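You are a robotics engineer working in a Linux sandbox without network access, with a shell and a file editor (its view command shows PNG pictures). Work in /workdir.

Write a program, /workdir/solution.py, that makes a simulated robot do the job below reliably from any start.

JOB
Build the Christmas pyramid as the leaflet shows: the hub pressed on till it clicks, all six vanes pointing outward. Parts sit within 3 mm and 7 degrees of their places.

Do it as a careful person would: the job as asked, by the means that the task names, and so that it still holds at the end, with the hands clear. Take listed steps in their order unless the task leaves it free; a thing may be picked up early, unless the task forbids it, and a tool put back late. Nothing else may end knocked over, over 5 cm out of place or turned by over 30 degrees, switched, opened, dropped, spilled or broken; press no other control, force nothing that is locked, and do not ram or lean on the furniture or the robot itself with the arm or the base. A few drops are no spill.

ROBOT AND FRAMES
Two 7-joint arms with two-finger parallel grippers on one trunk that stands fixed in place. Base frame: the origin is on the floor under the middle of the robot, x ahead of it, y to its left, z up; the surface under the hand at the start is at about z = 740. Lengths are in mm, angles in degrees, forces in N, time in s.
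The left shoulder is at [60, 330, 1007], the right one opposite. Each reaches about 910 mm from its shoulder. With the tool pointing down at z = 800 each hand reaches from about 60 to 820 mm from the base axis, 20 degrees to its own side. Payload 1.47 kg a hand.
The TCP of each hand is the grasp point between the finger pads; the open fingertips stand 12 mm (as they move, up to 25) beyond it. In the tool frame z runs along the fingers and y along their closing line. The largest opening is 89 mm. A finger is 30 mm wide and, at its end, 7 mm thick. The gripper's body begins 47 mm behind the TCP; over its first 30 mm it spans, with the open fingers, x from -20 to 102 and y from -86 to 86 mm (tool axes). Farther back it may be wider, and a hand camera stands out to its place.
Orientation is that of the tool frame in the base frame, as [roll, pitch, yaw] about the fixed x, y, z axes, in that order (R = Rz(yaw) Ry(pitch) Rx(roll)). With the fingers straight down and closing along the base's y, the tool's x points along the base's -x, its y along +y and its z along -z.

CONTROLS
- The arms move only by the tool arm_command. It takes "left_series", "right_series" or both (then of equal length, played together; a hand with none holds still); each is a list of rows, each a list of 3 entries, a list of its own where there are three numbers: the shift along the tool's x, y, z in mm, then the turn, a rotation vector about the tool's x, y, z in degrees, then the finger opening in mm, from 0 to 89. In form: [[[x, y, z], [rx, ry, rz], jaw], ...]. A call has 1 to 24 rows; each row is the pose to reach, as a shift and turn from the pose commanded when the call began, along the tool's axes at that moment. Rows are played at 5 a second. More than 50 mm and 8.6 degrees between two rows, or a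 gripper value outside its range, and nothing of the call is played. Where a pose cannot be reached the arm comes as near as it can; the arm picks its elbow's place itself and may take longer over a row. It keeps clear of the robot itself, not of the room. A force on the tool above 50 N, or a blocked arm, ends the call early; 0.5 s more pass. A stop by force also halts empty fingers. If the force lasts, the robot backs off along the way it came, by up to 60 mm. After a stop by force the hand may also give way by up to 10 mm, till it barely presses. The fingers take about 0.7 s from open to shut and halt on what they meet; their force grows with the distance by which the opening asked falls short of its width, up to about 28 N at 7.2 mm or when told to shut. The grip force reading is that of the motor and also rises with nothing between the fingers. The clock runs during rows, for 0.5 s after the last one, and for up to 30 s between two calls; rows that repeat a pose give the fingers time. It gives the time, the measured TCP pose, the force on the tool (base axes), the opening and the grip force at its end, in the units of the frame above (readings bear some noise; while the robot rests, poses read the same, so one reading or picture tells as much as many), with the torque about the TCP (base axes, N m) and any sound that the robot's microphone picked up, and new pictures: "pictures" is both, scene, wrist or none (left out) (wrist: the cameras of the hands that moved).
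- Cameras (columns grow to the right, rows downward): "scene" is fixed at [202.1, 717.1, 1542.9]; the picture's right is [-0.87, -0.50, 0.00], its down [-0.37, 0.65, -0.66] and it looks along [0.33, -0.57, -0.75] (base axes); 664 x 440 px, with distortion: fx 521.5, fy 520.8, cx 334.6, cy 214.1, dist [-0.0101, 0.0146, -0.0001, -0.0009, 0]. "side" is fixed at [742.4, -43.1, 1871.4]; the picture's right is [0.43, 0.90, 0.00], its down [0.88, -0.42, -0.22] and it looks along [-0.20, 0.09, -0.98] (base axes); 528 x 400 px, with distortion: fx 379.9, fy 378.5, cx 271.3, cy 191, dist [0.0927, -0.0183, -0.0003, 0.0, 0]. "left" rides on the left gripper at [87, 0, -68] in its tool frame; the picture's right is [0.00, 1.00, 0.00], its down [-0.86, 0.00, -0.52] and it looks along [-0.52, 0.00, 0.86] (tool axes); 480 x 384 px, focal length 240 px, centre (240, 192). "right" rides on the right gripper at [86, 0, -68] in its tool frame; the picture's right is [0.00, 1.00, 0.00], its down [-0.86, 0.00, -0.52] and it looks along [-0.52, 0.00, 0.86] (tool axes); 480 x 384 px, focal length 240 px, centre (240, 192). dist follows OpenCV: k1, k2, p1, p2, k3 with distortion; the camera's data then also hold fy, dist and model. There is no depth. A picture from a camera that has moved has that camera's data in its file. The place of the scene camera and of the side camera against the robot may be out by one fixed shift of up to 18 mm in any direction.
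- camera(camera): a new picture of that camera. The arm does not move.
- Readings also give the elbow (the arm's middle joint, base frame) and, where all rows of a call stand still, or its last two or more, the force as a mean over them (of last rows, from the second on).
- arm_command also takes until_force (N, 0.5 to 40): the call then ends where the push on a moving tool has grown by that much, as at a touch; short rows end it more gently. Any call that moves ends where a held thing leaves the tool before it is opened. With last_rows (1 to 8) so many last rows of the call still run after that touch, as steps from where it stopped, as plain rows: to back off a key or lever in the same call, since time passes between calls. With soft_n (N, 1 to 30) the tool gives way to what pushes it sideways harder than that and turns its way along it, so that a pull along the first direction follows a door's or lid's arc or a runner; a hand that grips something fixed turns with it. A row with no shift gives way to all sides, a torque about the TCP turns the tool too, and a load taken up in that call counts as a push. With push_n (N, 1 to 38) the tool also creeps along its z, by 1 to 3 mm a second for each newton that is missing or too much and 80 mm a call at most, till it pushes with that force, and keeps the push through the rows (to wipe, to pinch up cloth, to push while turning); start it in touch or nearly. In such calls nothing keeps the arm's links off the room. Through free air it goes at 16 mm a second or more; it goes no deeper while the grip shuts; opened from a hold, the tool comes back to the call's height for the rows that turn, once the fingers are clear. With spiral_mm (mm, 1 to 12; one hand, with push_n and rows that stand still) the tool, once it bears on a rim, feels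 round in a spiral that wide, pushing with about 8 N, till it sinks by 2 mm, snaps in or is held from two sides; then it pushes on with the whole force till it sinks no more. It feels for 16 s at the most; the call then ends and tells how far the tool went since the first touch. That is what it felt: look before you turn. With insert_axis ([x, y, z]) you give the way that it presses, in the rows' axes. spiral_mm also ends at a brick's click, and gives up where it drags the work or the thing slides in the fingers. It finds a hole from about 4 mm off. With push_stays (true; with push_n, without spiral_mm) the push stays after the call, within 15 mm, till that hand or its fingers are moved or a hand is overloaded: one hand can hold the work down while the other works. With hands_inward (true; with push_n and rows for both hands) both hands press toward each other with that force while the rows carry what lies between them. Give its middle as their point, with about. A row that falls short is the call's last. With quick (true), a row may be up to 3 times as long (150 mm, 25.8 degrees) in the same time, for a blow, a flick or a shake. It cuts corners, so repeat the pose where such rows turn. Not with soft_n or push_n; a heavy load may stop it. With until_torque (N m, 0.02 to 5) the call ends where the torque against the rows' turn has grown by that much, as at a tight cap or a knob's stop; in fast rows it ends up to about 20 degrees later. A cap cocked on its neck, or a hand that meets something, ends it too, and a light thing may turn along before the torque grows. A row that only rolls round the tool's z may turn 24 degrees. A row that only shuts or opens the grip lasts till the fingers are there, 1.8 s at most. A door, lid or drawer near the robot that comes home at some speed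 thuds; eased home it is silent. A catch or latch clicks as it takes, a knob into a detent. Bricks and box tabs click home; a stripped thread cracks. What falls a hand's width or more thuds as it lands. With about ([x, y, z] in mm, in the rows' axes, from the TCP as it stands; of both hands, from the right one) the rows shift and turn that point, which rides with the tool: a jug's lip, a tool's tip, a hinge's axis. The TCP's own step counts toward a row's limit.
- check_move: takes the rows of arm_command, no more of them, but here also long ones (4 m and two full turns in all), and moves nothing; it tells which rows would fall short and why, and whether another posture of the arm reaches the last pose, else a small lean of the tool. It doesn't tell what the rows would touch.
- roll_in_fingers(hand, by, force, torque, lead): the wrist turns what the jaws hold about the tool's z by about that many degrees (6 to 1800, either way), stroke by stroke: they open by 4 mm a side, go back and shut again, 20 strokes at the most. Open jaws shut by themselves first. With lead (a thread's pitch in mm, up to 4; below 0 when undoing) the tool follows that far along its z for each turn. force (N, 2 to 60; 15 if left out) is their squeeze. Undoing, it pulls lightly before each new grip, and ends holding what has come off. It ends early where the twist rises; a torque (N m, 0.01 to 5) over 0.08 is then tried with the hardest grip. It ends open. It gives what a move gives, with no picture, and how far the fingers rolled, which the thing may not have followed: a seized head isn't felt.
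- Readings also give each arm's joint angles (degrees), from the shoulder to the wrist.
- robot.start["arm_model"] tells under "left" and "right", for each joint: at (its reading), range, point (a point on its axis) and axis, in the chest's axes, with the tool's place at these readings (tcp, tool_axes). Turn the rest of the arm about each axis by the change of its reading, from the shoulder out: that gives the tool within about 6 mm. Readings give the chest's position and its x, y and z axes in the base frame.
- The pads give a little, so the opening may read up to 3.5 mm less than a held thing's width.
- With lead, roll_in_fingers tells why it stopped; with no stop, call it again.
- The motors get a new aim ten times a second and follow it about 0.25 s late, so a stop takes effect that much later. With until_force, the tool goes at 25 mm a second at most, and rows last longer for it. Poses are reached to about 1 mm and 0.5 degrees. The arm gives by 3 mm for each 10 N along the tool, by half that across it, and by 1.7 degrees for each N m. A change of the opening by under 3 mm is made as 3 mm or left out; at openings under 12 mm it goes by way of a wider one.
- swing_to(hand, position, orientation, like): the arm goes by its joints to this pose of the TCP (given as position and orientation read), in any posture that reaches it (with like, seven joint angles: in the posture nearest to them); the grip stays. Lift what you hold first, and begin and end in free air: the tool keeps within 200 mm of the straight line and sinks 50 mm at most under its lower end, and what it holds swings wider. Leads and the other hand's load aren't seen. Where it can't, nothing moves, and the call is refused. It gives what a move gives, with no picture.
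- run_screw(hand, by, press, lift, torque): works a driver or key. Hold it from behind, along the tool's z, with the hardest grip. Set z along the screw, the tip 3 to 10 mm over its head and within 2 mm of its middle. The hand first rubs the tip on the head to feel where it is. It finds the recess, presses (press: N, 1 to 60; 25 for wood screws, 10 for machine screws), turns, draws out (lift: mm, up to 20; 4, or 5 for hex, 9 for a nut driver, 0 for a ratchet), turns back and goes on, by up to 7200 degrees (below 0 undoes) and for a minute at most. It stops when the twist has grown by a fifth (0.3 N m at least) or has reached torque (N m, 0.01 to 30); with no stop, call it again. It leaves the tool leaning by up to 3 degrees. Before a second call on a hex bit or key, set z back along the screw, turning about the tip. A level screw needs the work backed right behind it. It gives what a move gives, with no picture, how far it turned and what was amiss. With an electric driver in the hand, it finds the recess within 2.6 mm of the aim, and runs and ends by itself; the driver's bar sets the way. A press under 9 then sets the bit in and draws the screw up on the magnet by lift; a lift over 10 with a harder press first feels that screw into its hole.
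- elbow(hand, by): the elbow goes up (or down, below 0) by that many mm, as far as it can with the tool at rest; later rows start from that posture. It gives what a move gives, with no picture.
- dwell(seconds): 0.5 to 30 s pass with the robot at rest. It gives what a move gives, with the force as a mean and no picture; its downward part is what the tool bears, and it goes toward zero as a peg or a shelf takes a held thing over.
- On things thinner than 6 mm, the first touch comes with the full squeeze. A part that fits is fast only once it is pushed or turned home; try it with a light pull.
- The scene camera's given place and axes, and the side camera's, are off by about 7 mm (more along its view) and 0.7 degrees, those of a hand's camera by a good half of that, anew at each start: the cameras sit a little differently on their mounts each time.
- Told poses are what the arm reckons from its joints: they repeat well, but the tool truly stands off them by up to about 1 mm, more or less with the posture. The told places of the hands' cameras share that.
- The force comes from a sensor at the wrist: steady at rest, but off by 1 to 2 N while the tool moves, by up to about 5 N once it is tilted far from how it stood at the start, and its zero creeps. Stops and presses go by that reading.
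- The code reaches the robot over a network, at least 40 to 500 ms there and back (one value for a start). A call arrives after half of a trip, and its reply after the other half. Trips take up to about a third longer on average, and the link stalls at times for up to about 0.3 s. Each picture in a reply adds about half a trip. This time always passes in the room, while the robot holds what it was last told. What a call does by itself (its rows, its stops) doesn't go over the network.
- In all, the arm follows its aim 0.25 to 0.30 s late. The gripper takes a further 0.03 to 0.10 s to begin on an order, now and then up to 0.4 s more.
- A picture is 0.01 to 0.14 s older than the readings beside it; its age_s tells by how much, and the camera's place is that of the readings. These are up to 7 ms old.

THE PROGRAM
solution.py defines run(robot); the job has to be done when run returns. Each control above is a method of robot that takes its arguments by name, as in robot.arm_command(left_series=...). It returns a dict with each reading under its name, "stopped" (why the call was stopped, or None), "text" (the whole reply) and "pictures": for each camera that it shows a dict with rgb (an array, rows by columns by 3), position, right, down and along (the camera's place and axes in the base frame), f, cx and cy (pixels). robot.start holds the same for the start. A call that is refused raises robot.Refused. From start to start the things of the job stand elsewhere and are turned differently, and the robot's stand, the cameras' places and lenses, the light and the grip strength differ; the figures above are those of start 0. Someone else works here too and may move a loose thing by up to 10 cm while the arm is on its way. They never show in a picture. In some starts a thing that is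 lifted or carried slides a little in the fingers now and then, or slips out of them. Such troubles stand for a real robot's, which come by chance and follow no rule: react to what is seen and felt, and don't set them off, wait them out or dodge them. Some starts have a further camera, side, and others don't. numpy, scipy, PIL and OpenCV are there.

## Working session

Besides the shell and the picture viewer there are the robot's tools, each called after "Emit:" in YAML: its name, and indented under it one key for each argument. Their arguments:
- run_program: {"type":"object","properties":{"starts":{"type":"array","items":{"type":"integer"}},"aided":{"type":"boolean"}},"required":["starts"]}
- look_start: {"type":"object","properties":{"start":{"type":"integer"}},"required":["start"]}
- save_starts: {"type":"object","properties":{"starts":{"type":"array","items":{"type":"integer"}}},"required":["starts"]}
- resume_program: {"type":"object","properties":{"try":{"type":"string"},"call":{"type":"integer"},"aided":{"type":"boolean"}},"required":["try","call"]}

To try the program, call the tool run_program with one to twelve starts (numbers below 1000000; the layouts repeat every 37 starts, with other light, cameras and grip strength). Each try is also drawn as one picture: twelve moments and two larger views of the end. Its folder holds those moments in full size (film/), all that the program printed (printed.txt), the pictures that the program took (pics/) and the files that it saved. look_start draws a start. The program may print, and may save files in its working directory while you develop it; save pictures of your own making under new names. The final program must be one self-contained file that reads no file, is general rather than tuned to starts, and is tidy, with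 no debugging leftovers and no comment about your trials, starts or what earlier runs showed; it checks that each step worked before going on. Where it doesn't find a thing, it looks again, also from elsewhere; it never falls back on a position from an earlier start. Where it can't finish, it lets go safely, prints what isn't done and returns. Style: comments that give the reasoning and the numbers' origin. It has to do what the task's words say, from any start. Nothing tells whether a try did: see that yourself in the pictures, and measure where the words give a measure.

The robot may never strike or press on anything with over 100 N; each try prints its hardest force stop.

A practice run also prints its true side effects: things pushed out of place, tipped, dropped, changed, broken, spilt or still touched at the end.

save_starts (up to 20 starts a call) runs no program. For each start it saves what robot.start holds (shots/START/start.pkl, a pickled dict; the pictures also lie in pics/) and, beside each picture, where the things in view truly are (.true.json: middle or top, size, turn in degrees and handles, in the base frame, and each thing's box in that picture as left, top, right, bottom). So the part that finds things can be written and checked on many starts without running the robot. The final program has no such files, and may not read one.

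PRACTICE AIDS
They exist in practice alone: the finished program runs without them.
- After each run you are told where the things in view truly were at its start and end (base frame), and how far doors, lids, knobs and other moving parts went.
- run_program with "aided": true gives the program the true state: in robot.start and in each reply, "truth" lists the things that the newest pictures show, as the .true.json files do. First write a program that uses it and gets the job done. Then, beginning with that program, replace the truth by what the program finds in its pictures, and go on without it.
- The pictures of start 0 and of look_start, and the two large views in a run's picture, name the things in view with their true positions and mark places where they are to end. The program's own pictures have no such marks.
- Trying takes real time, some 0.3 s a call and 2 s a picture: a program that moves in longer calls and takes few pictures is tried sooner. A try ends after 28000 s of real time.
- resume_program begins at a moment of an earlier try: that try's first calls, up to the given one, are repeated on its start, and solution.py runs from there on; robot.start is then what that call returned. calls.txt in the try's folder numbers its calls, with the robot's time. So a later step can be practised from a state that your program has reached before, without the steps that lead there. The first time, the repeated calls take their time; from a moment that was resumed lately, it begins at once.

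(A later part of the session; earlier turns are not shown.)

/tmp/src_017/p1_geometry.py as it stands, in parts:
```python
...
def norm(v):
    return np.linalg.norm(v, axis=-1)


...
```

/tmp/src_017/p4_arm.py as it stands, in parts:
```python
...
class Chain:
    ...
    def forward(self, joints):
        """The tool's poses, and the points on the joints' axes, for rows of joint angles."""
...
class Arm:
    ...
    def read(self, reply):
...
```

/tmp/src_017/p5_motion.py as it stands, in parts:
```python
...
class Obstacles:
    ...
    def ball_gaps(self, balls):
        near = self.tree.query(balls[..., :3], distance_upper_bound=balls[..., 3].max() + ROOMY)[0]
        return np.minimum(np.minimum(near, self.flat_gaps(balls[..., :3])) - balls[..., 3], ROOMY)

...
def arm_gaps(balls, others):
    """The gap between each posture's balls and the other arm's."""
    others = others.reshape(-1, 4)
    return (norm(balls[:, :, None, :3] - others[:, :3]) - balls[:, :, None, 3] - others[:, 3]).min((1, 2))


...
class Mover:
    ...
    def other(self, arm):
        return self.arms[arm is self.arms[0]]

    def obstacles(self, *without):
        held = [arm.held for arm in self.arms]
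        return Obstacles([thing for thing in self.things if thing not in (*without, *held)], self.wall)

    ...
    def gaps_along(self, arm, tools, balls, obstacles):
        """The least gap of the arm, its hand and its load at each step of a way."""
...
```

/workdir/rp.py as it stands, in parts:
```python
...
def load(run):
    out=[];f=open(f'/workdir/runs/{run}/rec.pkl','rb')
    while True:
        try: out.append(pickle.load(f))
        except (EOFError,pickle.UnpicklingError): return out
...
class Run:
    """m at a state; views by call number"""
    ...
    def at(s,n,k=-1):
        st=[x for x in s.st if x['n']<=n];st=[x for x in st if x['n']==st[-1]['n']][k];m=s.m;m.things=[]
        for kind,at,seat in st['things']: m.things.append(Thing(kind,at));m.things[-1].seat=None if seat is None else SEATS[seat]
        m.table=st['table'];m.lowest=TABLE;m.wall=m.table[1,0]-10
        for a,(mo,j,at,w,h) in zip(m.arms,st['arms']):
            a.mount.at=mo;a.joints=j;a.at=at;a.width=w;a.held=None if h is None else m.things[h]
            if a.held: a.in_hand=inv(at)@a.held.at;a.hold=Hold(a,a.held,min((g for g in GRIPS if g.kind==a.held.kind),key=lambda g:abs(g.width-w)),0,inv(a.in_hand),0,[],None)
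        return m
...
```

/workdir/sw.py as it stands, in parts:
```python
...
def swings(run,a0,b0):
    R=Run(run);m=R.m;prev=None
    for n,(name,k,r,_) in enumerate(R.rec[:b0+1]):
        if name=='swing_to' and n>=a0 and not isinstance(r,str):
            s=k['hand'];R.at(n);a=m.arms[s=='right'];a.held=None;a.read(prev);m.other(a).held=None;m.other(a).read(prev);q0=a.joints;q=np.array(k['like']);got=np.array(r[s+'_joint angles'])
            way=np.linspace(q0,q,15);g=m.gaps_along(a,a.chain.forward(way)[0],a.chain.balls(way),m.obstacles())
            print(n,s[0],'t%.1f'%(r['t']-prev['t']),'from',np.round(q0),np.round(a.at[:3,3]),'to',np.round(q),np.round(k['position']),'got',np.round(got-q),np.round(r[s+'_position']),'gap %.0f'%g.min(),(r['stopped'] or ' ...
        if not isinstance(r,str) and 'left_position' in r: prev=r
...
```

```bash
cd /workdir && cat src/p5_motion.py
```

```text
# ---------------------------------------------------------------------------------------------
# Keeping clear
# ---------------------------------------------------------------------------------------------

ROOMY = 20.0  # gaps beyond this are not told apart
ARMS_APART = 25.0  # least gap between the balls of the two arms


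class Obstacles:
    """Some things as they stand now, with the table, and the wall behind it at x = `wall`."""

    def __init__(self, things, wall, lowest=TABLE):
        self.wall, self.lowest = wall, lowest
        self.points = np.vstack([apply(thing.at, thing.shape.skin) for thing in things] + [np.zeros((1, 3))])
        self.columns = self.points.T.copy()
        self.slabs = [(bare_slab(thing.kind), thing.at) for thing in things if thing.kind in SLABS]

    @cached_property
    def tree(self):
        return cKDTree(self.points)

    def around(self, point):
        """Leaves the gripper's checks to the points within its length of a place, which is quicker."""
        self.columns = self.points[norm(self.points - point) < 290].T.copy()
        return self

    def flat_gaps(self, points):
        """Each point's distance from the table, the wall, and the faces of the large things."""
        columns = points.reshape(-1, 3).T
        gaps = np.minimum(columns[2] - self.lowest, self.wall - columns[0])
        for shape, at in self.slabs:
            local, near = shape.near(at, columns, ROOMY)
            if len(local):
                gaps[near] = np.minimum(gaps[near], shape.gaps(local)[:, 0])
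        return gaps.reshape(points.shape[:-1])

    def hand_gap(self, tool, opening, enough=ROOMY):
        """How far the gripper is from everything. Its body counts as 4 mm larger than its fingers."""
        shape, (corners, extra) = half_hand(round(opening)), hand_corners(round(opening))
        gap = min((self.flat_gaps(apply(tool, corners)) - extra).min(), enough)
        local = shape.near(tool, self.columns, gap + 4, mirrored=True)[0]
        if len(local):
            gap = min(gap, (shape.gaps(local).min(1) - 4 * ramp(fingertip(opening) - local[:, 2], 25, 60)).min())
        return gap

    def ball_gaps(self, balls):
        near = self.tree.query(balls[..., :3], distance_upper_bound=balls[..., 3].max() + ROOMY)[0]
        return np.minimum(np.minimum(near, self.flat_gaps(balls[..., :3])) - balls[..., 3], ROOMY)

    def load_gap(self, thing, at):
        points = apply(at, thing.shape.skin[::3])
        return min(self.tree.query(points, distance_upper_bound=ROOMY)[0].min(), self.flat_gaps(points).min())


@lru_cache(maxsize=None)
def bare_slab(kind):
    return Shape([(SHAPES[kind].corners[0], WOOD)])


def arm_gaps(balls, others):
    """The gap between each posture's balls and the other arm's."""
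    others = others.reshape(-1, 4)
    return (norm(balls[:, :, None, :3] - others[:, :3]) - balls[:, :, None, 3] - others[:, 3]).min((1, 2))


def at_trunk(balls):
    """Whether a wrist or hand is at the trunk, which lies behind x = 130 and up to 150 mm over the shoulders."""
    return ((balls[:, 6:, 0] - balls[:, 6:, 3] < 130) & (balls[:, 6:, 2] - balls[:, 6:, 3] < 1160)).any(1)


def best_way(nodes, clear):
    """The quickest way from the first posture to the second by way of others, or None.

    A leg is only checked once it lies on the quickest way that is left.
    """
    queue, reached = [(0.0, 0.0, [0])], set()
    while queue:
        _, spent, way = heapq.heappop(queue)
        here = way[-1]
        if here in reached or (here and not clear(nodes[way[-2]], nodes[here])):
            continue
        if here == 1:
            return [nodes[k] for k in way[1:]]
        reached.add(here)
        for k in set(range(len(nodes))) - reached:
            more = spent + 60 + np.abs(nodes[k] - nodes[here]).max()
            heapq.heappush(queue, (more + (k != 1) * (60 + np.abs(nodes[k] - nodes[1]).max()), more, way + [k]))
    return None


def grown_way(chain, start, goal, home, clear):
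    """Grows trees of random legs from both ends of a way, mostly homeward, till one leg joins them."""
    random, trees = np.random.default_rng(0), ([[start]], [[goal]])
    for order in (1, -1) * 300:
        mine, others = trees[::order]
        branch = mine[random.integers(len(mine))]
        step = random.uniform(0, 0.4) * (home - branch[-1]) + random.uniform(3, 18) * random.normal(size=7) * (1, 1, 1, 1, 2, 2, 2)
        node = np.clip(branch[-1] + step, chain.low, chain.high)
        if clear(*(branch[-1], node)[::order]):
            mine.append(branch + [node])
            first, second = (mine[-1], min(others, key=lambda other: norm(other[-1] - node)))[::order]
            if clear(first[-1], second[-1]):
                return best_way([start, goal, *first[1:], *second[1:]], clear)
    return None


class Mover:
    """Both arms among the things: it finds clear ways for them, and places to look from."""

    def __init__(self, robot):
        self.robot = robot
        self.arms = [Arm(robot, side) for side in ('left', 'right')]
        self.things = []
        self.wall = 800.0  # until the table has been seen, the hands stay well before the leaflet
        self.keep_over = None  # while things may be anywhere, the hands stay over this height

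    def other(self, arm):
        return self.arms[arm is self.arms[0]]

    def obstacles(self, *without):
        held = [arm.held for arm in self.arms]
        return Obstacles([thing for thing in self.things if thing not in (*without, *held)], self.wall)

    def barriers(self):
        return [self.obstacles()] + ([Obstacles([], np.inf, self.keep_over)] if self.keep_over else [])

    def gaps_along(self, arm, tools, balls, obstacles):
        """The least gap of the arm, its hand and its load at each step of a way."""
        rough = obstacles.ball_gaps(balls)
        gaps = rough[:, :-6].min(1) + 8  # the balls are some 8 mm larger than the links
        for k, tool in enumerate(tools):
            if rough[k, -6:].min() < ROOMY:
                gaps[k] = min(gaps[k], obstacles.hand_gap(tool, arm.width))
            if arm.held:
                gaps[k] = min(gaps[k], obstacles.load_gap(arm.held, tool @ arm.in_hand))
        return gaps

    def swing_is_clear(self, arm, first, last, barriers, tight):
        """Whether the arm may go from one posture to the other with all joints turning evenly.

        It keeps 15 mm off everything, but for the ends listed as `tight`; from there the gap has to open.
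        """
        way = np.linspace(first, last, int(np.abs(last - first) @ (1, 1, 1, 1, .5, .5, .3) / 2.5) + 2)
        tools, balls = arm.chain.forward(way)[0], arm.chain.balls(way)
        others = self.other(arm).chain.balls(self.other(arm).joints)
        apart_by = arm_gaps(balls, others)
        if apart_by.min() < min(ARMS_APART, apart_by[0] - 1) or at_trunk(balls)[1:].any():
            return False
        if tools[:, 2, 3].min() < tools[[0, -1], 2, 3].min() - 35:  # swing_to allows 50
            return False
        for obstacles in barriers:
            gaps, needed = self.gaps_along(arm, tools, balls, obstacles), np.full(len(way), 15.0)
            for end in tight:
                far = norm(tools[:, :3, 3] - tools[end, :3, 3])
                needed = np.min([needed, gaps[end] - 2.5 + 0.6 * far, max(gaps[end] - 2.5, 1) + 0.08 * far], 0)
            if (gaps < needed).any():
                return False
        return True

    def home(self, arm):
        """A posture high over the arm's own side, out of the other's way."""
        side = np.sign(arm.chain.shoulder[1])
        return arm.chain.solve(frame((400, 470 * side, 1130), heading(90 + 20 * side), 0.25 * X - Z) @ turn(180 * Z),
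                               np.zeros(7))[0][0]

    def route(self, arm, goal, refused, thorough):
        """Postures that lead to the goal: straight there, or by way of higher ones at either end."""
        def raised(joints):
            tool = arm.chain.forward([joints])[0][0]
            inward = unit((arm.chain.shoulder - tool[:3, 3]) * (1, 1, 0))
            shifts = [up * Z + back * inward for up, back in ((60, 0), (130, 15), (220, 50), (300, 110))]
            shifts += [-70 * tool[:3, 2], 50 * Z - 110 * tool[:3, 2]]
            found, costs = arm.chain.solve([pose(shift) @ tool for shift in shifts], joints, effort=8)
            # Where the arm is stretched too far to go straight up, it can still be lifted at the shoulder.
            lifted = joints - np.outer((9, 20), np.eye(7)[1])
            return [*found[np.isfinite(costs)], *lifted[lifted[:, 1] > arm.chain.low[1]]]

        def clear(first, last):
            return (all(np.abs(np.array([first, last]) - leg).max() > 3 for leg in refused)
                    and self.swing_is_clear(arm, first, last, barriers, [0] * (first is start) + [-1] * (last is goal)))

        start, home, barriers = arm.joints, self.home(arm), self.barriers()
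        way = best_way([start, goal, *raised(start), *raised(goal), home, *raised((start + goal) / 2)], clear)
        return way or (grown_way(arm.chain, start, goal, home, clear) if thorough else None)

    def go(self, arm, joints, goal=None, thorough=True):
        """Takes the arm to a posture. Tells whether it got there.

        A way that the robot refuses is tried in shorter parts, and then another way is.
        """
        refused = []
        for attempt in range(4):
            way = self.route(arm, joints, refused, thorough)
            if way is None:
                break
            try:
                for leg in way:
                    self.sweep(arm, leg, goal if leg is way[-1] else None, 3 if attempt else 1)
                return True
            except self.robot.Refused:
                log('  refused', arm.side, np.round(arm.joints), np.round(leg))
                refused += [np.array([arm.joints, leg])] * bool(attempt)
        return False

    @staticmethod
    def sweep(arm, joints, goal, least_parts):
        """One leg of a way, in parts: swing_to keeps within 200 mm of the straight line, and shuns half turns."""
        arc = arm.chain.forward(np.linspace(arm.joints, joints, 9))[0][:, :3, 3]
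        bulge = norm(arc - np.linspace(arc[0], arc[-1], 9)).max()
        parts = max(least_parts, 1 + int(bulge / 140), 1 + int(np.abs(joints - arm.joints).max() / 130))
        for k, step in enumerate(np.linspace(arm.joints, joints, parts + 1)[1:]):
            arm.swing(step, goal if k == parts - 1 else None)
            if arm.stopped:
                raise Mishap(f'the {arm.side} arm was stopped on its way: {arm.stopped}')

    def travel(self, arm, joints, goal=None, others_yield=True):
        """As go; the other arm makes way if it has to."""
        if not self.go(arm, joints, goal, thorough=False):
            if others_yield:
                self.park(self.other(arm))
            if not self.go(arm, joints, goal):
                raise Mishap(f'the {arm.side} arm finds no clear way')

    def park(self, arm):
        """Sends the arm home; if the other one bars its way, that goes first. Tells whether it moved."""
        home, other = self.home(arm), self.other(arm)
        if np.abs(arm.joints - home).max() < 10:
            return False
        return self.go(arm, home) or (self.go(other, self.home(other)) and self.go(arm, home))

    def make_room(self, arm, postures):
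        other = self.other(arm)
        if arm_gaps(arm.chain.balls(postures), other.chain.balls(other.joints)).min() < ARMS_APART + 10:
            self.park(other)

    def screens_of_other(self, arm):
        other = self.other(arm)
        links_ = [(ball(radius - 10), pose(centre)) for *centre, radius in other.chain.balls(other.joints)[0, 2:-6]]
        return [*other.screens(), (HOUSING, other.at), *links_]

    def view_of(self, arm, picture):
        cloth = cloth_colour(picture['rgb'])
        arm.cloth = arm.cloth if cloth is None else cloth
        return View(picture, arm.at, arm.mount, [*arm.screens(), *self.screens_of_other(arm)], arm.cloth)

    def snap(self, arm):
        for either in self.arms:
            either.settle()
        return self.view_of(arm, self.robot.camera(camera=arm.side)['pictures'][arm.side])

    def viewpoints(self, arm, eyes, target, costs, sights=None, keep_off=(), screens=(), hand_side=(0, 0, 0)):
        """Yields postures that look at the target from one of the eyes, the best first.

        `costs` rates the eyes. `sights` are points that neither the things nor the `screens` should
        hide; `keep_off` are more postures of the other arm to stay clear of; `hand_side` is where
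        the gripper had best be.
        """
        other, barriers = self.other(arm), self.barriers()
        rolls = np.arange(-180, 180, 45)
        # The gripper shows at the picture's lower edge, so the camera aims 5 degrees under the target.
        tools = np.array([frame(eye, Z + 0.01 * X, target - eye) @ turn(roll * Z) @ turn(-5 * X) @ inv(arm.mount.at)
                          for eye in eyes for roll in rolls])
        joints, total = arm.chain.solve(tools, arm.joints)
        total = total + np.repeat(costs, len(rolls)) + tools[:, :3, 0] @ hand_side
        others = other.chain.balls([other.joints, *keep_off])
        screens = [*screens, *screens_of(self.things), *self.screens_of_other(arm)]
        blocked, queue = {}, [(cost, False, k) for k, cost in enumerate(total) if np.isfinite(cost)]
        heapq.heapify(queue)
        while queue:
            cost, rated, k = heapq.heappop(queue)
            eye = k // len(rolls)
            if not rated:
                if eye not in blocked:
                    blocked[eye] = 0 if sights is None else hidden(eyes[eye], sights + 8 * unit(eyes[eye] - sights), screens).mean()
                heapq.heappush(queue, (cost + 5 * blocked[eye], True, k))
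                continue
            balls = arm.chain.balls(joints[k])
            if (arm_gaps(balls, others)[0] > ARMS_APART + 5
                    and all(self.gaps_along(arm, tools[k:k + 1], balls, obstacles)[0] > 16 for obstacles in barriers)):
                yield cost, joints[k], tools[k]

    def look_from(self, arm, eyes, target, costs, **wishes):
        """A picture from the best viewpoint that the arm can get to, or None."""
        best = list(itertools.islice(self.viewpoints(arm, eyes, target, costs, **wishes), 6))
        for k, (_, joints, tool) in enumerate(best + best[:1]):
            if self.go(arm, joints, tool, thorough=k == len(best)):
                return self.snap(arm)
        return None
```

```bash
cd /workdir && sed -n 1,225p src/p4_arm.py
```

```text
# ---------------------------------------------------------------------------------------------
# Arms
# ---------------------------------------------------------------------------------------------

OPEN = 89.0  # the fingers' widest opening


def dot(a, b):
    return (a * b).sum(-1)


def wrap(degrees):
    return (degrees + 180) % 360 - 180


class Chain:
    """One arm's kinematics in the base frame. Each of its axes is square to the next."""

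    def __init__(self, start, side):
        model = start['arm_model'][side]
        moved = pose(start['chest position'], np.transpose(start['chest axes']))
        self.axes, self.points = np.zeros((2, 7, 3))
        for j, (reading, axis, point) in enumerate(zip(model['at'], unit(model['axis']), np.array(model['point']))):
            self.axes[j], self.points[j] = moved[:3, :3] @ axis, apply(moved, point)
            moved = moved @ turn(-reading * axis, point)
        self.tool = moved @ pose(model['tcp'], np.transpose(model['tool_axes']))
        self.shoulder = self.points[0]
        # A margin of 10 degrees leaves room for the robot's own choice of elbow during rows. The
        # tighter bounds on the elbow and the wrist keep the arm from folding onto itself.
        self.low, self.high = (np.array(model['range']) + [10, -10]).T
        self.low[5], self.high[[3, 5]] = -70, (160, 140)
        self.zero = self.angles(self.axes)
        self.last = np.arange(self.low[6], self.high[6] + 1, 5.0)
        self.back = np.array([inv(self.tool) @ turn(-a * self.axes[6], self.points[6]) for a in self.last])

    def angles(self, axes):
        """Each of the first six joints' angles, as the turn from the axis before to the axis after."""
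        before = np.concatenate([np.broadcast_to(self.axes[1], axes[..., :1, :].shape), axes[..., :5, :]], -2)
        after = axes[..., 1:, :]
        return np.degrees(np.arctan2(dot(np.cross(before, after), axes[..., :6, :]), dot(before, after)))

    def forward(self, joints):
        """The tool's poses, and the points on the joints' axes, for rows of joint angles."""
        moved, points = np.tile(np.eye(4), (len(joints), 1, 1)), []
        for axis, point, degrees in zip(self.axes, self.points, np.transpose(joints)):
            points.append(moved[:, :3, :3] @ point + moved[:, :3, 3])
            step = np.tile(np.eye(4), (len(joints), 1, 1))
            step[:, :3, :3] = Rotation.from_rotvec(np.outer(degrees, axis), degrees=True).as_matrix()
            step[:, :3, 3] = point - step[:, :3, :3] @ point
            moved = moved @ step
        return moved @ self.tool, np.stack(points, 1)

    def postures(self, tools):
        """All postures for the tool poses: whose each is, its joint angles, and how awkward it is.

        With the last joint's angle chosen, the wrist's place and axis are known. The distance from
        the shoulder gives the elbow's angle, and the arm's plane follows since the forearm is square
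        to the wrist's axis. Vectors in the arm's plane are written as complex numbers.
        """
        last, back = self.last, self.back
        line = (tools[:, None, :3] @ (back @ np.r_[self.points[5], 1])[..., None])[..., 0] - self.shoulder
        wrist = (tools[:, None, :3, :3] @ (back[:, :3, :3] @ self.axes[5])[..., None])[..., 0]
        plane = self.axes[2] + 1j * np.cross(self.axes[3], self.axes[2])
        upper, fore = (self.points[3] - self.shoulder) @ plane, (self.points[5] - self.points[3]) @ plane
        # The last 8 mm of the reach are left unused: there the elbow is nearly straight.
        spare = abs(upper) + abs(fore) - 8 - norm(line)
        owner, which = np.nonzero((spare > 0) & (norm(line) > 150))
        line, wrist, spare = line[owner, which], wrist[owner, which], spare[owner, which]
        bend = np.arccos((dot(line, line) - abs(upper) ** 2 - abs(fore) ** 2) / (2 * abs(upper * fore)))
        elbow = np.exp(1j * (np.angle(upper / fore) + bend))
        pointing = np.exp(-1j * np.angle(upper + fore * elbow))
        third, fifth = pointing, (self.axes[4] @ plane) * elbow * pointing
        line = unit(line)
        across = wrist - dot(wrist, line)[:, None] * line
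        cosine = -fifth.real / fifth.imag * dot(wrist, line) / np.maximum(norm(across), 1e-9)
        found = []
        keep = np.flatnonzero(np.abs(cosine) < 1)
        line, across, cosine = line[keep], unit(across[keep]), cosine[keep, None]
        for way in (1, -1):
            side = cosine * across + way * np.sqrt(1 - cosine ** 2) * np.cross(line, across)
            upper_axis, fore_axis, arm = (c.real[:, None] * line + c.imag[:, None] * side
                                          for c in (third[keep], fifth[keep], upper * pointing[keep]))
            # The elbow belongs above the line from the shoulder to the wrist.
            raised = dot(unit(arm - dot(arm, line)[:, None] * line), unit(Z - line[:, 2:] * line))
            for flip in (1, -1):
                axes = np.stack([np.broadcast_to(self.axes[0], line.shape),
                                 flip * unit(np.cross(self.axes[0], upper_axis)), upper_axis, np.cross(line, side),
                                 fore_axis, wrist[keep], tools[owner[keep], :3, :3] @ (self.axes[6] @ self.tool[:3, :3])], 1)
                joints = np.c_[wrap(self.angles(axes) - self.zero), last[which[keep]]]
                margin = np.minimum(joints - self.low, self.high - joints).min(1)
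                awkward = (3 * (1 - raised) + (joints[:, 2] / 110) ** 2 + (joints[:, 4] / 130) ** 2
                           + ramp(margin, 25, 0) ** 2 + 1.5 * ramp(spare[keep], 40, 0) ** 2)
                good = (margin >= 0) & (raised > 0.1)
                found.append((owner[keep][good], joints[good], awkward[good]))
        return map(np.concatenate, zip(*found))

    def solve(self, tools, like, effort=1.0):
        """For each pose the best posture and its cost, which is infinite where there is none.

        Turning a joint 200 degrees away from `like` costs `effort`.
        """
        tools = np.reshape(tools, (-1, 4, 4))
        like = np.broadcast_to(like, (len(tools), 7))
        best, costs = np.array(like), np.full(len(tools), np.inf)
        for first in range(0, len(tools), 500):
            owner, joints, cost = self.postures(tools[first:first + 500])
            owner = owner + first
            cost = cost + effort * norm(joints - like[owner]) / 200
            order = np.lexsort((cost, owner))
            order = order[np.unique(owner[order], return_index=True)[1]]
            best[owner[order]], costs[owner[order]] = joints[order], cost[order]
        return best, costs

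    def balls(self, joints):
        """Balls (x, y, z, radius) that enclose the links; the last six enclose the gripper."""
        tools, points = self.forward(np.reshape(joints, (-1, 7)))
        shoulder, elbow, wrist = points[:, 0], points[:, 3], points[:, 5]
        balls = [(shoulder + share * (elbow - shoulder), 70) for share in (0.35, 0.7, 1)]
        balls += [(elbow + share * (wrist - elbow), 66) for share in (0.2, 0.4, 0.6, 0.8, 1)]
        balls += [(tools[:, :3] @ (*place, 1), radius) for place, radius in (
            ((0, 0, -255), 52), ((0, 0, -205), 48),
            ((0, 0, -160), 52), ((-8, 0, -105), 60), ((0, 42, -50), 48), ((0, -42, -50), 48), ((0, 0, -5), 50),
            ((90, 0, -84), 30))]
        return np.stack([np.c_[centre, np.full(len(centre), radius)] for centre, radius in balls], 1)


class Mishap(Exception):
    """A step did not go as planned; the job goes on from whatever is then seen."""


class Arm:
    """One arm: its latest readings, its moves, and what it holds."""

    def __init__(self, robot, side):
        self.robot, self.side = robot, side
        self.chain = Chain(robot.start, side)
        self.cloth = np.full(3, 128.0)  # the table's colour in this hand's pictures
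        self.jaw, self.last_move, self.clicked = OPEN, None, False
        self.held, self.hold = None, None  # the thing in the fingers, and the plan for it
        self.in_hand, self.gripped = None, None  # its pose in the tool as last measured, and as it was gripped
        self.read(robot.start)
        # The camera's told place on the hand is off by some 4 mm and 0.4 degrees, says the task.
        told = robot.start['pictures'][side]
        self.mount = Body(None, inv(self.at) @ frame(told['position'], told['down'], told['along']), (5, 5, 5, 0.4, 0.4, 0.4), pose())

    def read(self, reply):
        side = self.side
        self.at = pose(reply[f'{side}_position'],
                       Rotation.from_euler('xyz', reply[f'{side}_orientation'], degrees=True).as_matrix())
        self.joints = np.array(reply[f'{side}_joint angles'])
        self.width = reply[f'{side}_width']
        self.force = np.array(reply.get(f'{side}_mean force', reply[f'{side}_force']))
        self.stopped = reply['stopped']
        self.clicked = self.clicked or any(word in str(reply.get('heard')) for word in ('snap', 'click'))
        if self.held:
            self.held.at = self.at @ self.in_hand
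        if self.stopped or reply.get('heard'): log('   !', self.side[0], 'touch' if 'as much as was asked' in str(self.stopped) else str(self.stopped)[:90], reply.get('heard', ''))

    def rows(self, poses, **options):
        """Plays the poses as rows. They count from the measured pose, so a steady lag cancels."""
        if self.last_move == 'swing':
            self.settle()
        steps = [inv(self.at) @ at for at in poses]
        series = [[step[:3, 3].tolist(), rotvec(step).tolist(), float(self.jaw)] for step in steps]
        self.read(self.robot.arm_command(**{f'{self.side}_series': series}, pictures='none', **options))
        self.last_move = 'rows'

    def move(self, *goals, step=25.0, rest=1, **options):
        """Moves along straight lines through the goals, `step` mm a row; a stop ends the move."""
        poses, last = [], self.at
        for goal in goals:
            distance, degrees = apart(last, goal)
            count = int(max(distance / step, degrees / 7)) + 1
            poses += [between(last, goal, (k + 1) / count) for k in range(count)]
            last = goal
        poses += [last] * rest
        for part in np.array_split(poses, (len(poses) + 23) // 24):
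            self.rows(part, **options)
            if self.stopped:
                return

    def come_down(self, goal):
        """Comes to a pose from above, in two calls.

        The joints stick, which leaves the tool up to 0.8 mm short. The first call takes up that
        slack the way that the second call, and any move on downward, will need it.
        """
        if self.at[2, 3] < goal[2, 3] + 4.5:
            self.move(pose(6 * Z) @ goal, step=3)
        for height in (2.5, 0):
            self.move(pose(height * Z) @ goal, step=4)

    def shift(self, by, **options):
        self.move(pose(by) @ self.at, **options)

    def set_jaw(self, opening):
        self.jaw = opening
        self.rows([self.at] * 2)

    def swing(self, joints, goal=None):
        goal = self.chain.forward([joints])[0][0] if goal is None else goal
        self.read(self.robot.swing_to(
            hand=self.side, position=goal[:3, 3].tolist(), like=np.asarray(joints).tolist(),
            orientation=Rotation.from_matrix(goal[:3, :3]).as_euler('xyz', degrees=True).tolist()))
        self.last_move = 'swing'

    def settle(self):
        """A swing returns while the tool still has about a millimetre to go, and rows with half of that."""
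        if self.last_move:
            stopped = self.stopped
            self.read(self.robot.dwell(seconds=0.5))
            self.last_move, self.stopped = None, stopped

    @property
    def emptied(self):
        """Whether the fingers have shut further than the part lets them."""
        return self.width < 0.35 * self.hold.grip.width

    def screens(self, tool=None):
        opening = round(self.width)
        return [(shape, self.at if tool is None else tool) for shape in (pads(opening), links(opening))]
```

```bash
cd /workdir && export OMP_NUM_THREADS=1 OPENBLAS_NUM_THREADS=1; cat > q4.py <<'E'
"""q4.py run n: a stopped swing: commanded, reached, and the model's gaps"""
from t5 import *
def look(run,n):
    R=Run(run);name,k,r,_=R.rec[n];m=R.at(n-1);side=k['hand'];arm=m.arms[side=='right'];other=m.other(arm)
    prev=next(x[2] for x in R.rec[n-1::-1] if not isinstance(x[2],str) and 'left_position' in x[2])
    for a in m.arms: a.read(prev)
    q0=arm.joints.copy();q1=np.array(k['like']);q=np.array(r[side+'_joint angles'])
    print(run,n,name,side,'dt %.1f'%(r['t']-prev['t']),r['stopped'] and r['stopped'][:70],r.get('heard'));print(' from',q0,'\n to  ',q1,'\n got ',q,'\n share',(q-q0)/(q1-q0+1e-9))
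    print(' tcp',prev[side+'_position'],k['position'],r[side+'_position'],'forces',r['left_force'],r['right_force'],r['left_moment'],r['right_moment'])
    for lab,way in(('plan',np.linspace(q0,q1,11)),('got',np.linspace(q0,q,5))):
        tools,balls=arm.chain.forward(way)[0],arm.chain.balls(way);O=m.obstacles();ob=other.chain.balls(other.joints)
        print(' ',lab,'things',np.round(m.gaps_along(arm,tools,balls,O)),'arm',np.round(arm_gaps(balls,ob)))
    g=norm(balls[-1][:,None,:3]-ob[0][:,:3])-balls[-1][:,None,3]-ob[0][:,3];print('  nearest balls',np.unravel_index(g.argmin(),g.shape),g.shape,np.round(O.ball_gaps(balls[-1:])))
    return R,m
if __name__=='__main__':
    for a in sys.argv[1:]:
        if 'start' in a: run=a
        else: look(run,int(a))
E
python q4.py 017_start1 878 888 333 017_start35 1006 1036
```

```text
017_start1 878 swing_to right dt 2.9 stopped (right hand): the force on the tool passed its limit at 67 N ( None
 from [ -9.   22.2  19.3 115.3 -12.8  -2.9  33.3] 
 to   [-19.25  31.12  38.02 132.   -21.   -62.65 -10.  ] 
 got  [ -0.6  34.6  35.2 118.4  32.2 -42.2 -19.3] 
 share [-0.82  1.39  0.85  0.19 -5.49  0.66  1.21]
 tcp [724.5, -198.0, 954.6] [631.9374515260666, -93.80611311472805, 1039.709890415577] [690.5, -90.4, 939.5] forces [-1.2, -0.3, 0.6] [-0.3, -2.3, 1.8] [0.06, 0.01, 0.03] [0.02, 0.08, 0.05]
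  plan things [28. 28. 28. 28. 20. 20. 20. 20. 17. 17. 20.] arm [121. 107.  94.  82.  73.  65.  60.  58.  53.  50.  53.]
  got things [ 28.  28.  11.  -6. -14.] arm [121.  75.  43.  24.  20.]
  nearest balls (np.int64(13), np.int64(14)) (16, 16) [[ 20.  20.  20.  20.  20.  20.  20.  20.  20.  20.  20. -14.   1. -43. -25.  20.]]
017_start1 888 swing_to right dt 3.1 stopped (right hand): the force on the tool passed its limit at 50 N ( None
 from [  0.8  26.9  34.  117.7  38.9 -35.6 -22.3] 
 to   [-12.6   28.1   30.14 131.96 -20.88 -62.97  -5.  ] 
 got  [-21.4  50.1  64.4 117.4  15.8 -41.5 -41.9] 
 share [ 1.66 19.34 -7.88 -0.02  0.39  0.22 -1.13]
 tcp [690.9, -90.5, 989.3] [631.9700060943767, -94.08580059140277, 1040.801238633795] [676.4, -9.2, 975.6] forces [-1.0, 0.0, 0.8] [-0.2, -0.3, 0.2] [0.01, -0.04, -0.01] [-0.05, 0.0, -0.05]
  plan things [10. 17. 20. 20. 20. 28. 28. 28. 28. 28. 28.] arm [46. 47. 47. 47. 46. 44. 42. 41. 40. 42. 45.]
  got things [ 10. -12. -13. -17. -12.] arm [46. 58. 47. 33. 18.]
  nearest balls (np.int64(15), np.int64(14)) (16, 16) [[ 20.  20.  20.  20.  20.  20.  20.  20.  20.  20.  20.  -5. -34.  15. -19.  20.]]
017_start1 333 swing_to left dt 2.2 stopped (left hand): the held thing left the tool; the commanded pose  None
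 from [-17.6  54.   12.1  76.8  69.4  74.5 -91.2] 
 to   [ -18.08   20.27   16.62   94.67   34.05   50.9  -140.  ] 
 got  [-15.4  49.2  11.   77.7  53.2  70.8 -95.5] 
 share [-4.56  0.14 -0.24  0.05  0.46  0.16  0.09]
 tcp [726.5, 217.7, 866.6] [701.5274556250881, 276.3740296875601, 1007.7107709109353] [706.2, 230.5, 854.1] forces [-3.9, 1.3, -7.7] [0.3, 0.8, -1.2] [-0.74, -0.17, 0.27] [-0.05, 0.01, -0.03]
  plan things [-2.  2.  4.  5. 10. 18. 20. 28. 28. 28. 28.] arm [547. 546. 544. 542. 540. 538. 535. 533. 531. 529. 526.]
  got things [-2. -1. -2. -2. -2.] arm [547. 546. 545. 544. 542.]
  nearest balls (np.int64(0), np.int64(0)) (16, 16) [[ 20.  20.  20.  20.  20.  20.  20.  20.  20.  20.  20.  20.  19.  18. -29.  20.]]
017_start35 1006 swing_to right dt 2.7 stopped (right hand): the force on the tool passed its limit at 50 N ( None
 from [ -3.5  34.9   8.8  77.7  60.5  31.5 -35.6] 
 to   [ 43.4   15.46   2.67 129.75  -0.12 -51.18  65.  ] 
 got  [-14.8  44.2  62.8 111.5  15.6 -29.6   2.6] 
 share [-0.24 -0.48 -8.82  0.65  0.74  0.74  0.38]
 tcp [830.0, -226.9, 1040.5] [504.6775000325211, 129.00565882812444, 1097.0063129042965] [659.4, 68.3, 1020.1] forces [-0.5, -0.3, -0.3] [0.6, 0.8, 0.4] [0.07, -0.09, 0.01] [-0.05, 0.1, 0.04]
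  plan things [28. 28. 28. 28. 28. 28. 28. 28. 28. 28. 28.] arm [520. 514. 508. 502. 490. 459. 432. 382. 326. 274. 234.]
  got things [28. 28. 28. -2.  2.] arm [520. 520. 521. 454. 347.]
  nearest balls (np.int64(13), np.int64(12)) (16, 16) [[ 20.  20.  20.  20.  20.  20.  20.  20.  20.  20.  20.  13. -25.  20.  -7.  20.]]
017_start35 1036 swing_to right dt 3.6 stopped (left hand): the held thing left the tool; the commanded pose  thud
 from [  3.9 -24.4 -24.4 149.2 -96.4 -57.  101.8] 
 to   [ -48.91   48.76   39.84  105.42 -116.15  -69.1     0.  ] 
 got  [-36.4  29.6  46.3 140.2 -42.4 -49.4  33.1] 
 share [ 0.76  0.74  1.1   0.21 -2.73 -0.63  0.67]
 tcp [414.9, -207.5, 1131.8] [527.4944048644386, -216.72980777510293, 1000.7311670205644] [574.6, -94.6, 980.3] forces [0.5, -1.6, -1.6] [0.8, 0.2, 1.4] [-0.06, 0.07, -0.2] [-0.14, 0.17, 0.07]
  plan things [28. 28. 28. 28. 28. 28. 28. 28. 28. 28. 28.] arm [58. 42. 33. 32. 38. 46. 54. 60. 65. 72. 83.]
  got things [28. 28. 28. 28. 20.] arm [ 58.   9. -18. -16.  -9.]
  nearest balls (np.int64(13), np.int64(13)) (16, 16) [[20. 20. 20. 20. 20. 20. 20. 20. 20. 20. 20. 20. 20. 20. 16. 20.]]
```

```bash
cd /workdir && export OMP_NUM_THREADS=1 OPENBLAS_NUM_THREADS=1; cat > q5.py <<'E'
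from t5 import *
rows=[]
for run in sorted(glob.glob('runs/01[4-7]*')):
    if not os.path.exists(run+'/rec.pkl'): continue
    rec=load(run[5:]);prev=rec[0][2]
    for n,(name,k,r,_) in enumerate(rec):
        if name=='swing_to':
            s=k['hand'];ok=not isinstance(r,str)
            rows.append((run[5:],n,s,np.array(prev[s+'_joint angles']),np.array(k['like']),np.array(r[s+'_joint angles']) if ok else None,r['stopped'] if ok else r,r['t']-prev['t'] if ok else 0,k,r['text'] if ok else r))
        if not isinstance(r,str) and 'left_position' in r: prev=r
    rows[-1:]=[rows[-1]] if rows else []
pickle.dump(rows,open('/tmp/swings.pkl','wb'))
done=[r for r in rows if r[5] is not None and not r[6]];e=np.array([np.abs(r[5]-r[4]).max() for r in done])
print(len(rows),len(done),np.percentile(e,[50,90,99,99.5,100]),(e>5).sum(),(e>15).sum())
for r,x in zip(done,e):
    if x>10: print(r[0],r[1],r[2][0],np.round(r[3]),np.round(r[4]),np.round(r[5]-r[4]))
for r in rows:
    if r[5] is None: print('REF',r[0],r[1],np.round(r[3]),np.round(r[4]),r[6][:90])
E
python q5.py | cut -c1-220 | head -70
```

```text
4374 4333 [  0.97   3.07   8.48  10.53 178.34] 147 7
014_start2 659 l [ 54.  14.   3. 103. -32.  58. -10.] [30.  2.  7. 91. -4. 66. -5.] [ 10.  -0. -10.   0.   1.  -0.  -0.]
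014_start22 362 r [ -7. -12.  42. 116.   9.  74. -80.] [ -30.    4.   59.  108.   -3.   69. -110.] [ 11.  -1. -12.  -0.   1.   0.  -1.]
014_start5 211 l [ 10.   6.  -7. 124.   9.  36. -25.] [ -4.   2.   4. 113.  14.  49. -20.] [ 12.   0. -12.  -0.   1.   0.  -1.]
015_start2 377 l [ 28.  -6. -13. 141.  16.  57.  45.] [ 60.  -1. -34. 136.  -3.  60.  -5.] [-27.   0.  27.  -0.   1.   0.  -0.]
015_start2 660 l [33. 12. -8. 96.  0. 71. 55.] [ 60.  -2.  -6. 124. -32.  54. -10.] [-14.  -0.  14.   0.   1.  -1.  -1.]
015_start22 520 r [-1. 23. -4. 98. 44. 70.  0.] [ 24.  -5.  -2. 117.  50.  50.   3.] [-10.   0.  10.  -0.   1.   1.  -0.]
015_start22 763 r [ 15.  16. -14.  98.  24.  87. 125.] [ 16.  -4.  12.  86.  -5. 105.  55.] [ 10.  -0. -10.   0.  -1.  -0.   1.]
015_start22 843 r [ 10.  10.  -4. 125.   4.  46.  94.] [ 27.  -1. -11. 110.   3.  62.  57.] [-14.  -0.  14.   0.   0.  -0.  -0.]
015_start5 551 l [  34.   13.   -2.  143.  -19.  -28. -113.] [  43.   -3.  -15.  152.  -30.  -23. -105.] [-13.   0.  13.  -0.  -1.  -1.   1.]
015_start7 820 r [ 15.   5.  -0. 148. -58. -53. -62.] [-10.  40.  35. 134. -40. -65. -50.] [-33.  40.  44.   8.  24.  23. -61.]
016_start1 14 l [ 28.  31.  -4.  78. -17.  42.  35.] [ 73.  -3. -39. 122. -32.  37.  55.] [-10.  -0.  10.   0.   0.  -0.   0.]
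016_start24 10 l [  36.  -10.    3.  111.    1.   79. -141.] [ 44.   2.  -3. 103. -15.  73. -20.] [-12.   0.  13.  -0.  -1.   0.   1.]
016_start28 212 l [ 18.  20.  14. 134.  -2. -24. 118.] [-29.  -2.  53. 105.  15.  36.  60.] [ 11.   0. -10.   0.  -1.  -0.   1.]
017_start1 14 l [ 30.  30.  -6.  81. -16.  42.  35.] [ 50.  -3. -16. 123. -31.  37.  55.] [-10.   0.  10.   0.   0.  -0.  -0.]
017_start1 825 l [-15.  28.  25. 129. -61. -51. -20.] [-28.  57.  41. 120. -65. -60.  -5.] [-30.  32.  49.   1. 178.  65. 162.]
017_start16 854 l [ 28.  19.  -1. 119.  -8. -16. -97.] [ -6.   6.  41. 132. -32. -11. -30.] [ -8.   0.  13.   2.  23.   0. -21.]
017_start18 564 r [ 28.  20.   3. 105. -16.  54. -15.] [ 58.   2.  -5. 137. -87.  37.   0.] [-11.   0.  12.  -0.   0.   1.  -0.]
017_start18 787 l [  5.  12.  36. 113.  26.  33. -46.] [ 13.   3.  18.  85.  13.  61. -30.] [-11.   0.  11.  -0.  -1.   0.   0.]
017_start3 1081 r [  26.   10.  -10.   98.   -4.   60. -108.] [   5.   -1.   -7.  140.    2.   41. -105.] [ 11.  -0. -11.   0.  -0.  -0.   0.]
017_start3 1142 r [ -7.   1.  23. 128.  -5.  -1.  46.] [  4.   3.  14. 127. -14. -13.  57.] [-8.  0. 10.  0.  9. -0. -9.]
017_start32 471 l [ 29.  10.   4. 149.   2. -38. -74.] [-37.  -2.  32. 127.  16.  42. -70.] [ 22.   0. -22.  -0.  -1.   0.   1.]
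017_start32 937 r [ 14.   8.   9. 151. -34. -57.  86.] [-40.  45.  38. 127. -78. -58.  50.] [ 35.  -8. -38.  -2.  11. -21.   9.]
017_start33 927 l [ -17.   15.   25.   97.   57.   81. -140.] [  35.   -2.   -6.   93.   26.   75. -105.] [-12.  -0.  12.   0.   0.  -0.  -0.]
017_start34 903 r [ 16.   2.  10. 153. -41. -54. -26.] [  2.  -2.  16. 128.  11.  12. -35.] [ 12.   0. -12.  -0.  -1.   0.   1.]
017_start34 911 l [  4.  13.  16. 118.  -8.   7. -35.] [ 11.  13.  13. 123. -18. -13. -65.] [  3.   0.  -5.  -1. -10.   0.  10.]
017_start34 976 r [  58.    4.  -25.  116.  -42.   35. -112.] [ 57.   5. -44. 135. -18.  51. -55.] [-11.  -1.  12.   0.  -2.   0.   1.]
017_start35 677 r [21. 43. -6. 77. 14. 91. 90.] [-40.  -2.  65.  89.  -6. 112. 105.] [10.  1. -9.  0. -1.  0.  0.]
017_start35 839 r [  30.    8.   -8.  105.  -18.   63. -105.] [ 36.   4. -30. 134. -21.  51. -60.] [-13.  -1.  13.   0.  -1.   0.   1.]
017_start35 1039 r [-36.  30.  46. 140. -42. -49.  33.] [ -49.   49.   40.  105. -116.  -69.    0.] [ 20.  -8. -26.   2.  14. -14.  -7.]
017_start36 293 l [ 14.   6.  12. 113.  -1.  76.  -1.] [ 33.   4.   8.  85.  -8.  83. -25.] [-11.   0.  12.  -0.  -1.   0.   1.]
REF 014_start5 562 [ 46.  49.   0.  65.  16.  61. 106.] [ 35.  46.  10.  63. -23.  77. -65.] it found no way there; nothing moved
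REF 014_start7 213 [ -60.   29.   16.  114.   34.   85. -149.] [ 83.  12. -36.  87. -49. 105. 105.] it found no way there; nothing moved
REF 015_start2 187 [-1. 46.  6. 76. 30. 60. 78.] [  70.   -8.  -22.  111.  -29.   63. -115.] it found no way there; nothing moved
REF 015_start2 188 [-1. 46.  6. 76. 30. 60. 78.] [  53.  -18.   -4.  108.  -25.   75. -120.] it found no way there; nothing moved
REF 015_start2 189 [-1. 46.  6. 76. 30. 60. 78.] [ -12.    3.   57.  115.  -32.   50. -110.] it found no way there; nothing moved
REF 015_start2 191 [-1. 46.  6. 76. 30. 60. 78.] [  70.   -8.  -22.  111.  -29.   63. -115.] it found no way there; nothing moved
REF 015_start2 192 [-1. 46.  6. 76. 30. 60. 78.] [  53.  -18.   -4.  108.  -25.   75. -120.] it found no way there; nothing moved
REF 015_start2 193 [-1. 46.  6. 76. 30. 60. 78.] [ -12.    3.   57.  115.  -32.   50. -110.] it found no way there; nothing moved
REF 015_start5 901 [ 43.  51.   7.  67. -15.  60. -45.] [ 41.  21.   5. 134. -12. -42. 100.] it found no way there; nothing moved
REF 016_start1 269 [ 44.  54. -10.  72.  43.  12. 141.] [41. 50. -7. 75. -4. 24. 23.] it found no way there; nothing moved
REF 016_start28 177 [-19. -31.  -5. 123.   3.  76.  -5.] [ 19.  20.  12. 134.  -4. -24. 120.] it found no way there; nothing moved
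REF 016_start28 275 [ 41.  51.  -4.  57.  19.  45. 148.] [37. 48. -5. 61.  7. 46. 55.] it found no way there; nothing moved
REF 016_start28 276 [ 41.  51.  -4.  57.  19.  45. 148.] [37. 48. -5. 61.  7. 46. 55.] it found no way there; nothing moved
REF 017_start1 301 [ 45.  54. -11.  72.  44.  12. 141.] [41. 50. -7. 74. -4. 25. 23.] it found no way there; nothing moved
REF 017_start1 545 [  53.   55.   -6.   69.  -42.   21. -118.] [ 29.  35.   3.  63.  -1.  44. -19.] it found no way there; nothing moved
REF 017_start16 791 [ 13.   4.  -2. 124. -26.   9.  64.] [ 20.  -7.  11. 127. -53. -32.  30.] it found no way there; nothing moved
REF 017_start16 825 [  6.  18. -10. 114.  74.  87. 113.] [-20. -31.  -4. 123.   4.  76.  -5.] it found no way there; nothing moved
REF 017_start3 104 [  3. -12.   6. 125. -34.  53. -42.] [ 25.   8.  17. 127. -70.  30. -80.] it found no way there; nothing moved
REF 017_start3 107 [ 14.   1.  18. 126. -59.  38. -67.] [ 25.   8.  17. 127. -70.  30. -80.] it found no way there; nothing moved
REF 017_start3 112 [ 17.  -0.  21. 127. -67.  33. -76.] [ 22.   4.  18. 127. -68.  32. -78.] it found no way there; nothing moved
REF 017_start3 115 [ 18.  -1.  22. 127. -69.  32. -78.] [ 25.  -1.  17. 127. -70.  30. -80.] it found no way there; nothing moved
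REF 017_start3 309 [  48.   52.    6.   67.  -16.   55. -120.] [ 35.  19.   8. 104.  18.  34.   5.] it found no way there; nothing moved
REF 017_start3 1051 [14. 46. -3. 75. 15. 43. 99.] [ 31.  23. -10.  63.   4.  63.  -8.] it found no way there; nothing moved
REF 017_start3 1139 [ -8.  -5.  18. 132.  19.  23.  19.] [ 16.  21.  11. 121. -47. -49.  95.] it found no way there; nothing moved
REF 017_start3 1251 [-37.  15.  27. 109.  64.  96. -24.] [  25.   35.   10.   54.   -6.   92. -145.] it found no way there; nothing moved
REF 017_start30 213 [ -22.   49.    6.   73.  -20.   21. -142.] [ -9.  30.  25.  84.  48.  -8. -36.] it found no way there; nothing moved
REF 017_start30 214 [ -22.   49.    6.   73.  -20.   21. -142.] [-13.  36.  19.  80.  25.   2. -71.] it found no way there; nothing moved
REF 017_start30 912 [21. 24. -5. 54. -2. 97. 35.] [ 29.  31.  -2.  66.  12.  67. 145.] it found no way there; nothing moved
REF 017_start31 880 [ 28.  -8.  -3. 134.  -0.  19.   4.] [ 26.   9.   6. 132. -15. -14.  74.] it found no way there; nothing moved
REF 017_start32 826 [ 14.  54. -10.  75. -22.  17.  55.] [ 56.  15. -26. 111.  36.   6. 150.] it found no way there; nothing moved
REF 017_start34 559 [  54.   52.    1.   67.  -23.   36. -137.] [ 27.  35.  10.  58.  -5.  59. -31.] it found no way there; nothing moved
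REF 017_start34 873 [ -2.  14.  -5. 126. -11.  38.  21.] [ 13.  -1.   3. 129. -19.  -5.  -7.] it found no way there; nothing moved
REF 017_start34 908 [-12.  15.  24. 107.  13.  48.  25.] [ 11.  13.  13. 123. -18. -13. -65.] it found no way there; nothing moved
REF 017_start35 442 [  48.   22.  -17.  122.  -67.  -41. -136.] [ 14.  -5. -11. 122. -32.  17. -70.] it found no way there; nothing moved
REF 017_start36 885 [  63.    8.   -4.  133.   -9.  -26. -108.] [ 22. -12.  -4. 128.  -3.  25. -56.] it found no way there; nothing moved
```

```bash
cd /workdir && export OMP_NUM_THREADS=1 OPENBLAS_NUM_THREADS=1; cat > q6.py <<'E'
from t5 import *
rows=pickle.load(open('/tmp/swings.pkl','rb'))
im=np.full((760,1500,3),255,np.uint8)
def P(q): return (int(750+q[6]*4),int(20+(q[5]+80)*3.2))
for g in range(-80,141,20): cv2.line(im,(0,P([0]*5+[g,0])[1]),(1500,P([0]*5+[g,0])[1]),(225,225,225));cv2.putText(im,str(g),(2,P([0]*5+[g,0])[1]),0,.45,(0,0,0))
for g in range(-180,181,30): cv2.line(im,(750+4*g,0),(750+4*g,760),(225,225,225));cv2.putText(im,str(g),(750+4*g,755),0,.45,(0,0,0))
for r in rows:
    if r[5] is None: cv2.line(im,P(r[3]),P(r[4]),(255,160,60));cv2.circle(im,P(r[4]),4,(255,0,0),-1);continue
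    d=r[5]-r[4]
    bad=abs(d[1])>4 or abs(d[5])>4
    if r[6] or bad: cv2.line(im,P(r[3]),P(r[4]),(0,0,255) if not r[6] else (200,0,200));cv2.circle(im,P(r[4]),5,(0,0,255) if not r[6] else (200,0,200),-1)
    if not r[6]: cv2.circle(im,P(r[5]),2,(0,150,0) if not bad else (0,0,0),-1)
cv2.imwrite('v/a.png',im)
for r in rows:
    if r[5] is not None and r[6]: print(r[0],r[1],np.round(r[3]),np.round(r[4]),np.round(r[5]),r[6][:60])
print([r[9] for r in rows if r[0]=='017_start1' and r[1]==825][0][:600])
print(load('017_start1')[0][2]['arm_model']['right']['range'])
E
python q6.py | cut -c1-700
```

```text
016_start30 152 [  7.  18.  -2. 102.  18.  44. 116.] [ 21.  44.   2.  70.  14.  61. 105.] [ 14.  32.   1.  83.  15.  55. 110.] stopped (left hand): the held thing left the tool; the comma
017_start1 333 [-18.  54.  12.  77.  69.  74. -91.] [ -18.   20.   17.   95.   34.   51. -140.] [-15.  49.  11.  78.  53.  71. -96.] stopped (left hand): the held thing left the tool; the comma
017_start1 878 [ -9.  22.  19. 115. -13.  -3.  33.] [-19.  31.  38. 132. -21. -63. -10.] [ -1.  35.  35. 118.  32. -42. -19.] stopped (right hand): the force on the tool passed its limit
017_start1 888 [  1.  27.  34. 118.  39. -36. -22.] [-13.  28.  30. 132. -21. -63.  -5.] [-21.  50.  64. 117.  16. -42. -42.] stopped (right hand): the force on the tool passed its limit
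017_start35 1006 [ -4.  35.   9.  78.  60.  32. -36.] [ 43.  15.   3. 130.  -0. -51.  65.] [-15.  44.  63. 112.  16. -30.   3.] stopped (right hand): the force on the tool passed its limit
017_start35 1036 [  4. -24. -24. 149. -96. -57. 102.] [ -49.   49.   40.  105. -116.  -69.    0.] [-36.  30.  46. 140. -42. -49.  33.] stopped (left hand): the held thing left the tool; the comma
t: 1528.3
left_position: [589.2, 54.8, 953.2]
left_orientation: [8.1, -85.9, 112.1]
left_force: [-1.6, 0.1, 0.6]
left_moment: [-0.02, 0.18, 0.02]
left_width: 88.4
left_grasp_force: 0.1
left_joint angles: [-58.3, 89.1, 89.3, 120.2, 113.4, 5.5, 157.5]
left_elbow: [258.0, 551.9, 1011.0]
right_position: [702.5, -348.5, 856.3]
right_orientation: [-179.6, -7.8, -90.2]
right_force: [-0.4, -0.2, -0.2]
right_moment: [-0.02, -0.09, 0.02]
right_width: 6.0
right_grasp_force: 26.6
right_joint angles: [4.7, 39.9, -5.3, 79.0, -5.1, 61.0, 93.2]
right_elbow: [288.2, -316.0, 1198.0]
chest position: [0.1, -0.0, 
[[-175.0, 175.0], [-116.0, 118.0], [-175.0, 175.0], [-3.0, 181.0], [-175.0, 175.0], [-95.0, 178.0], [-175.0, 175.0]]
```

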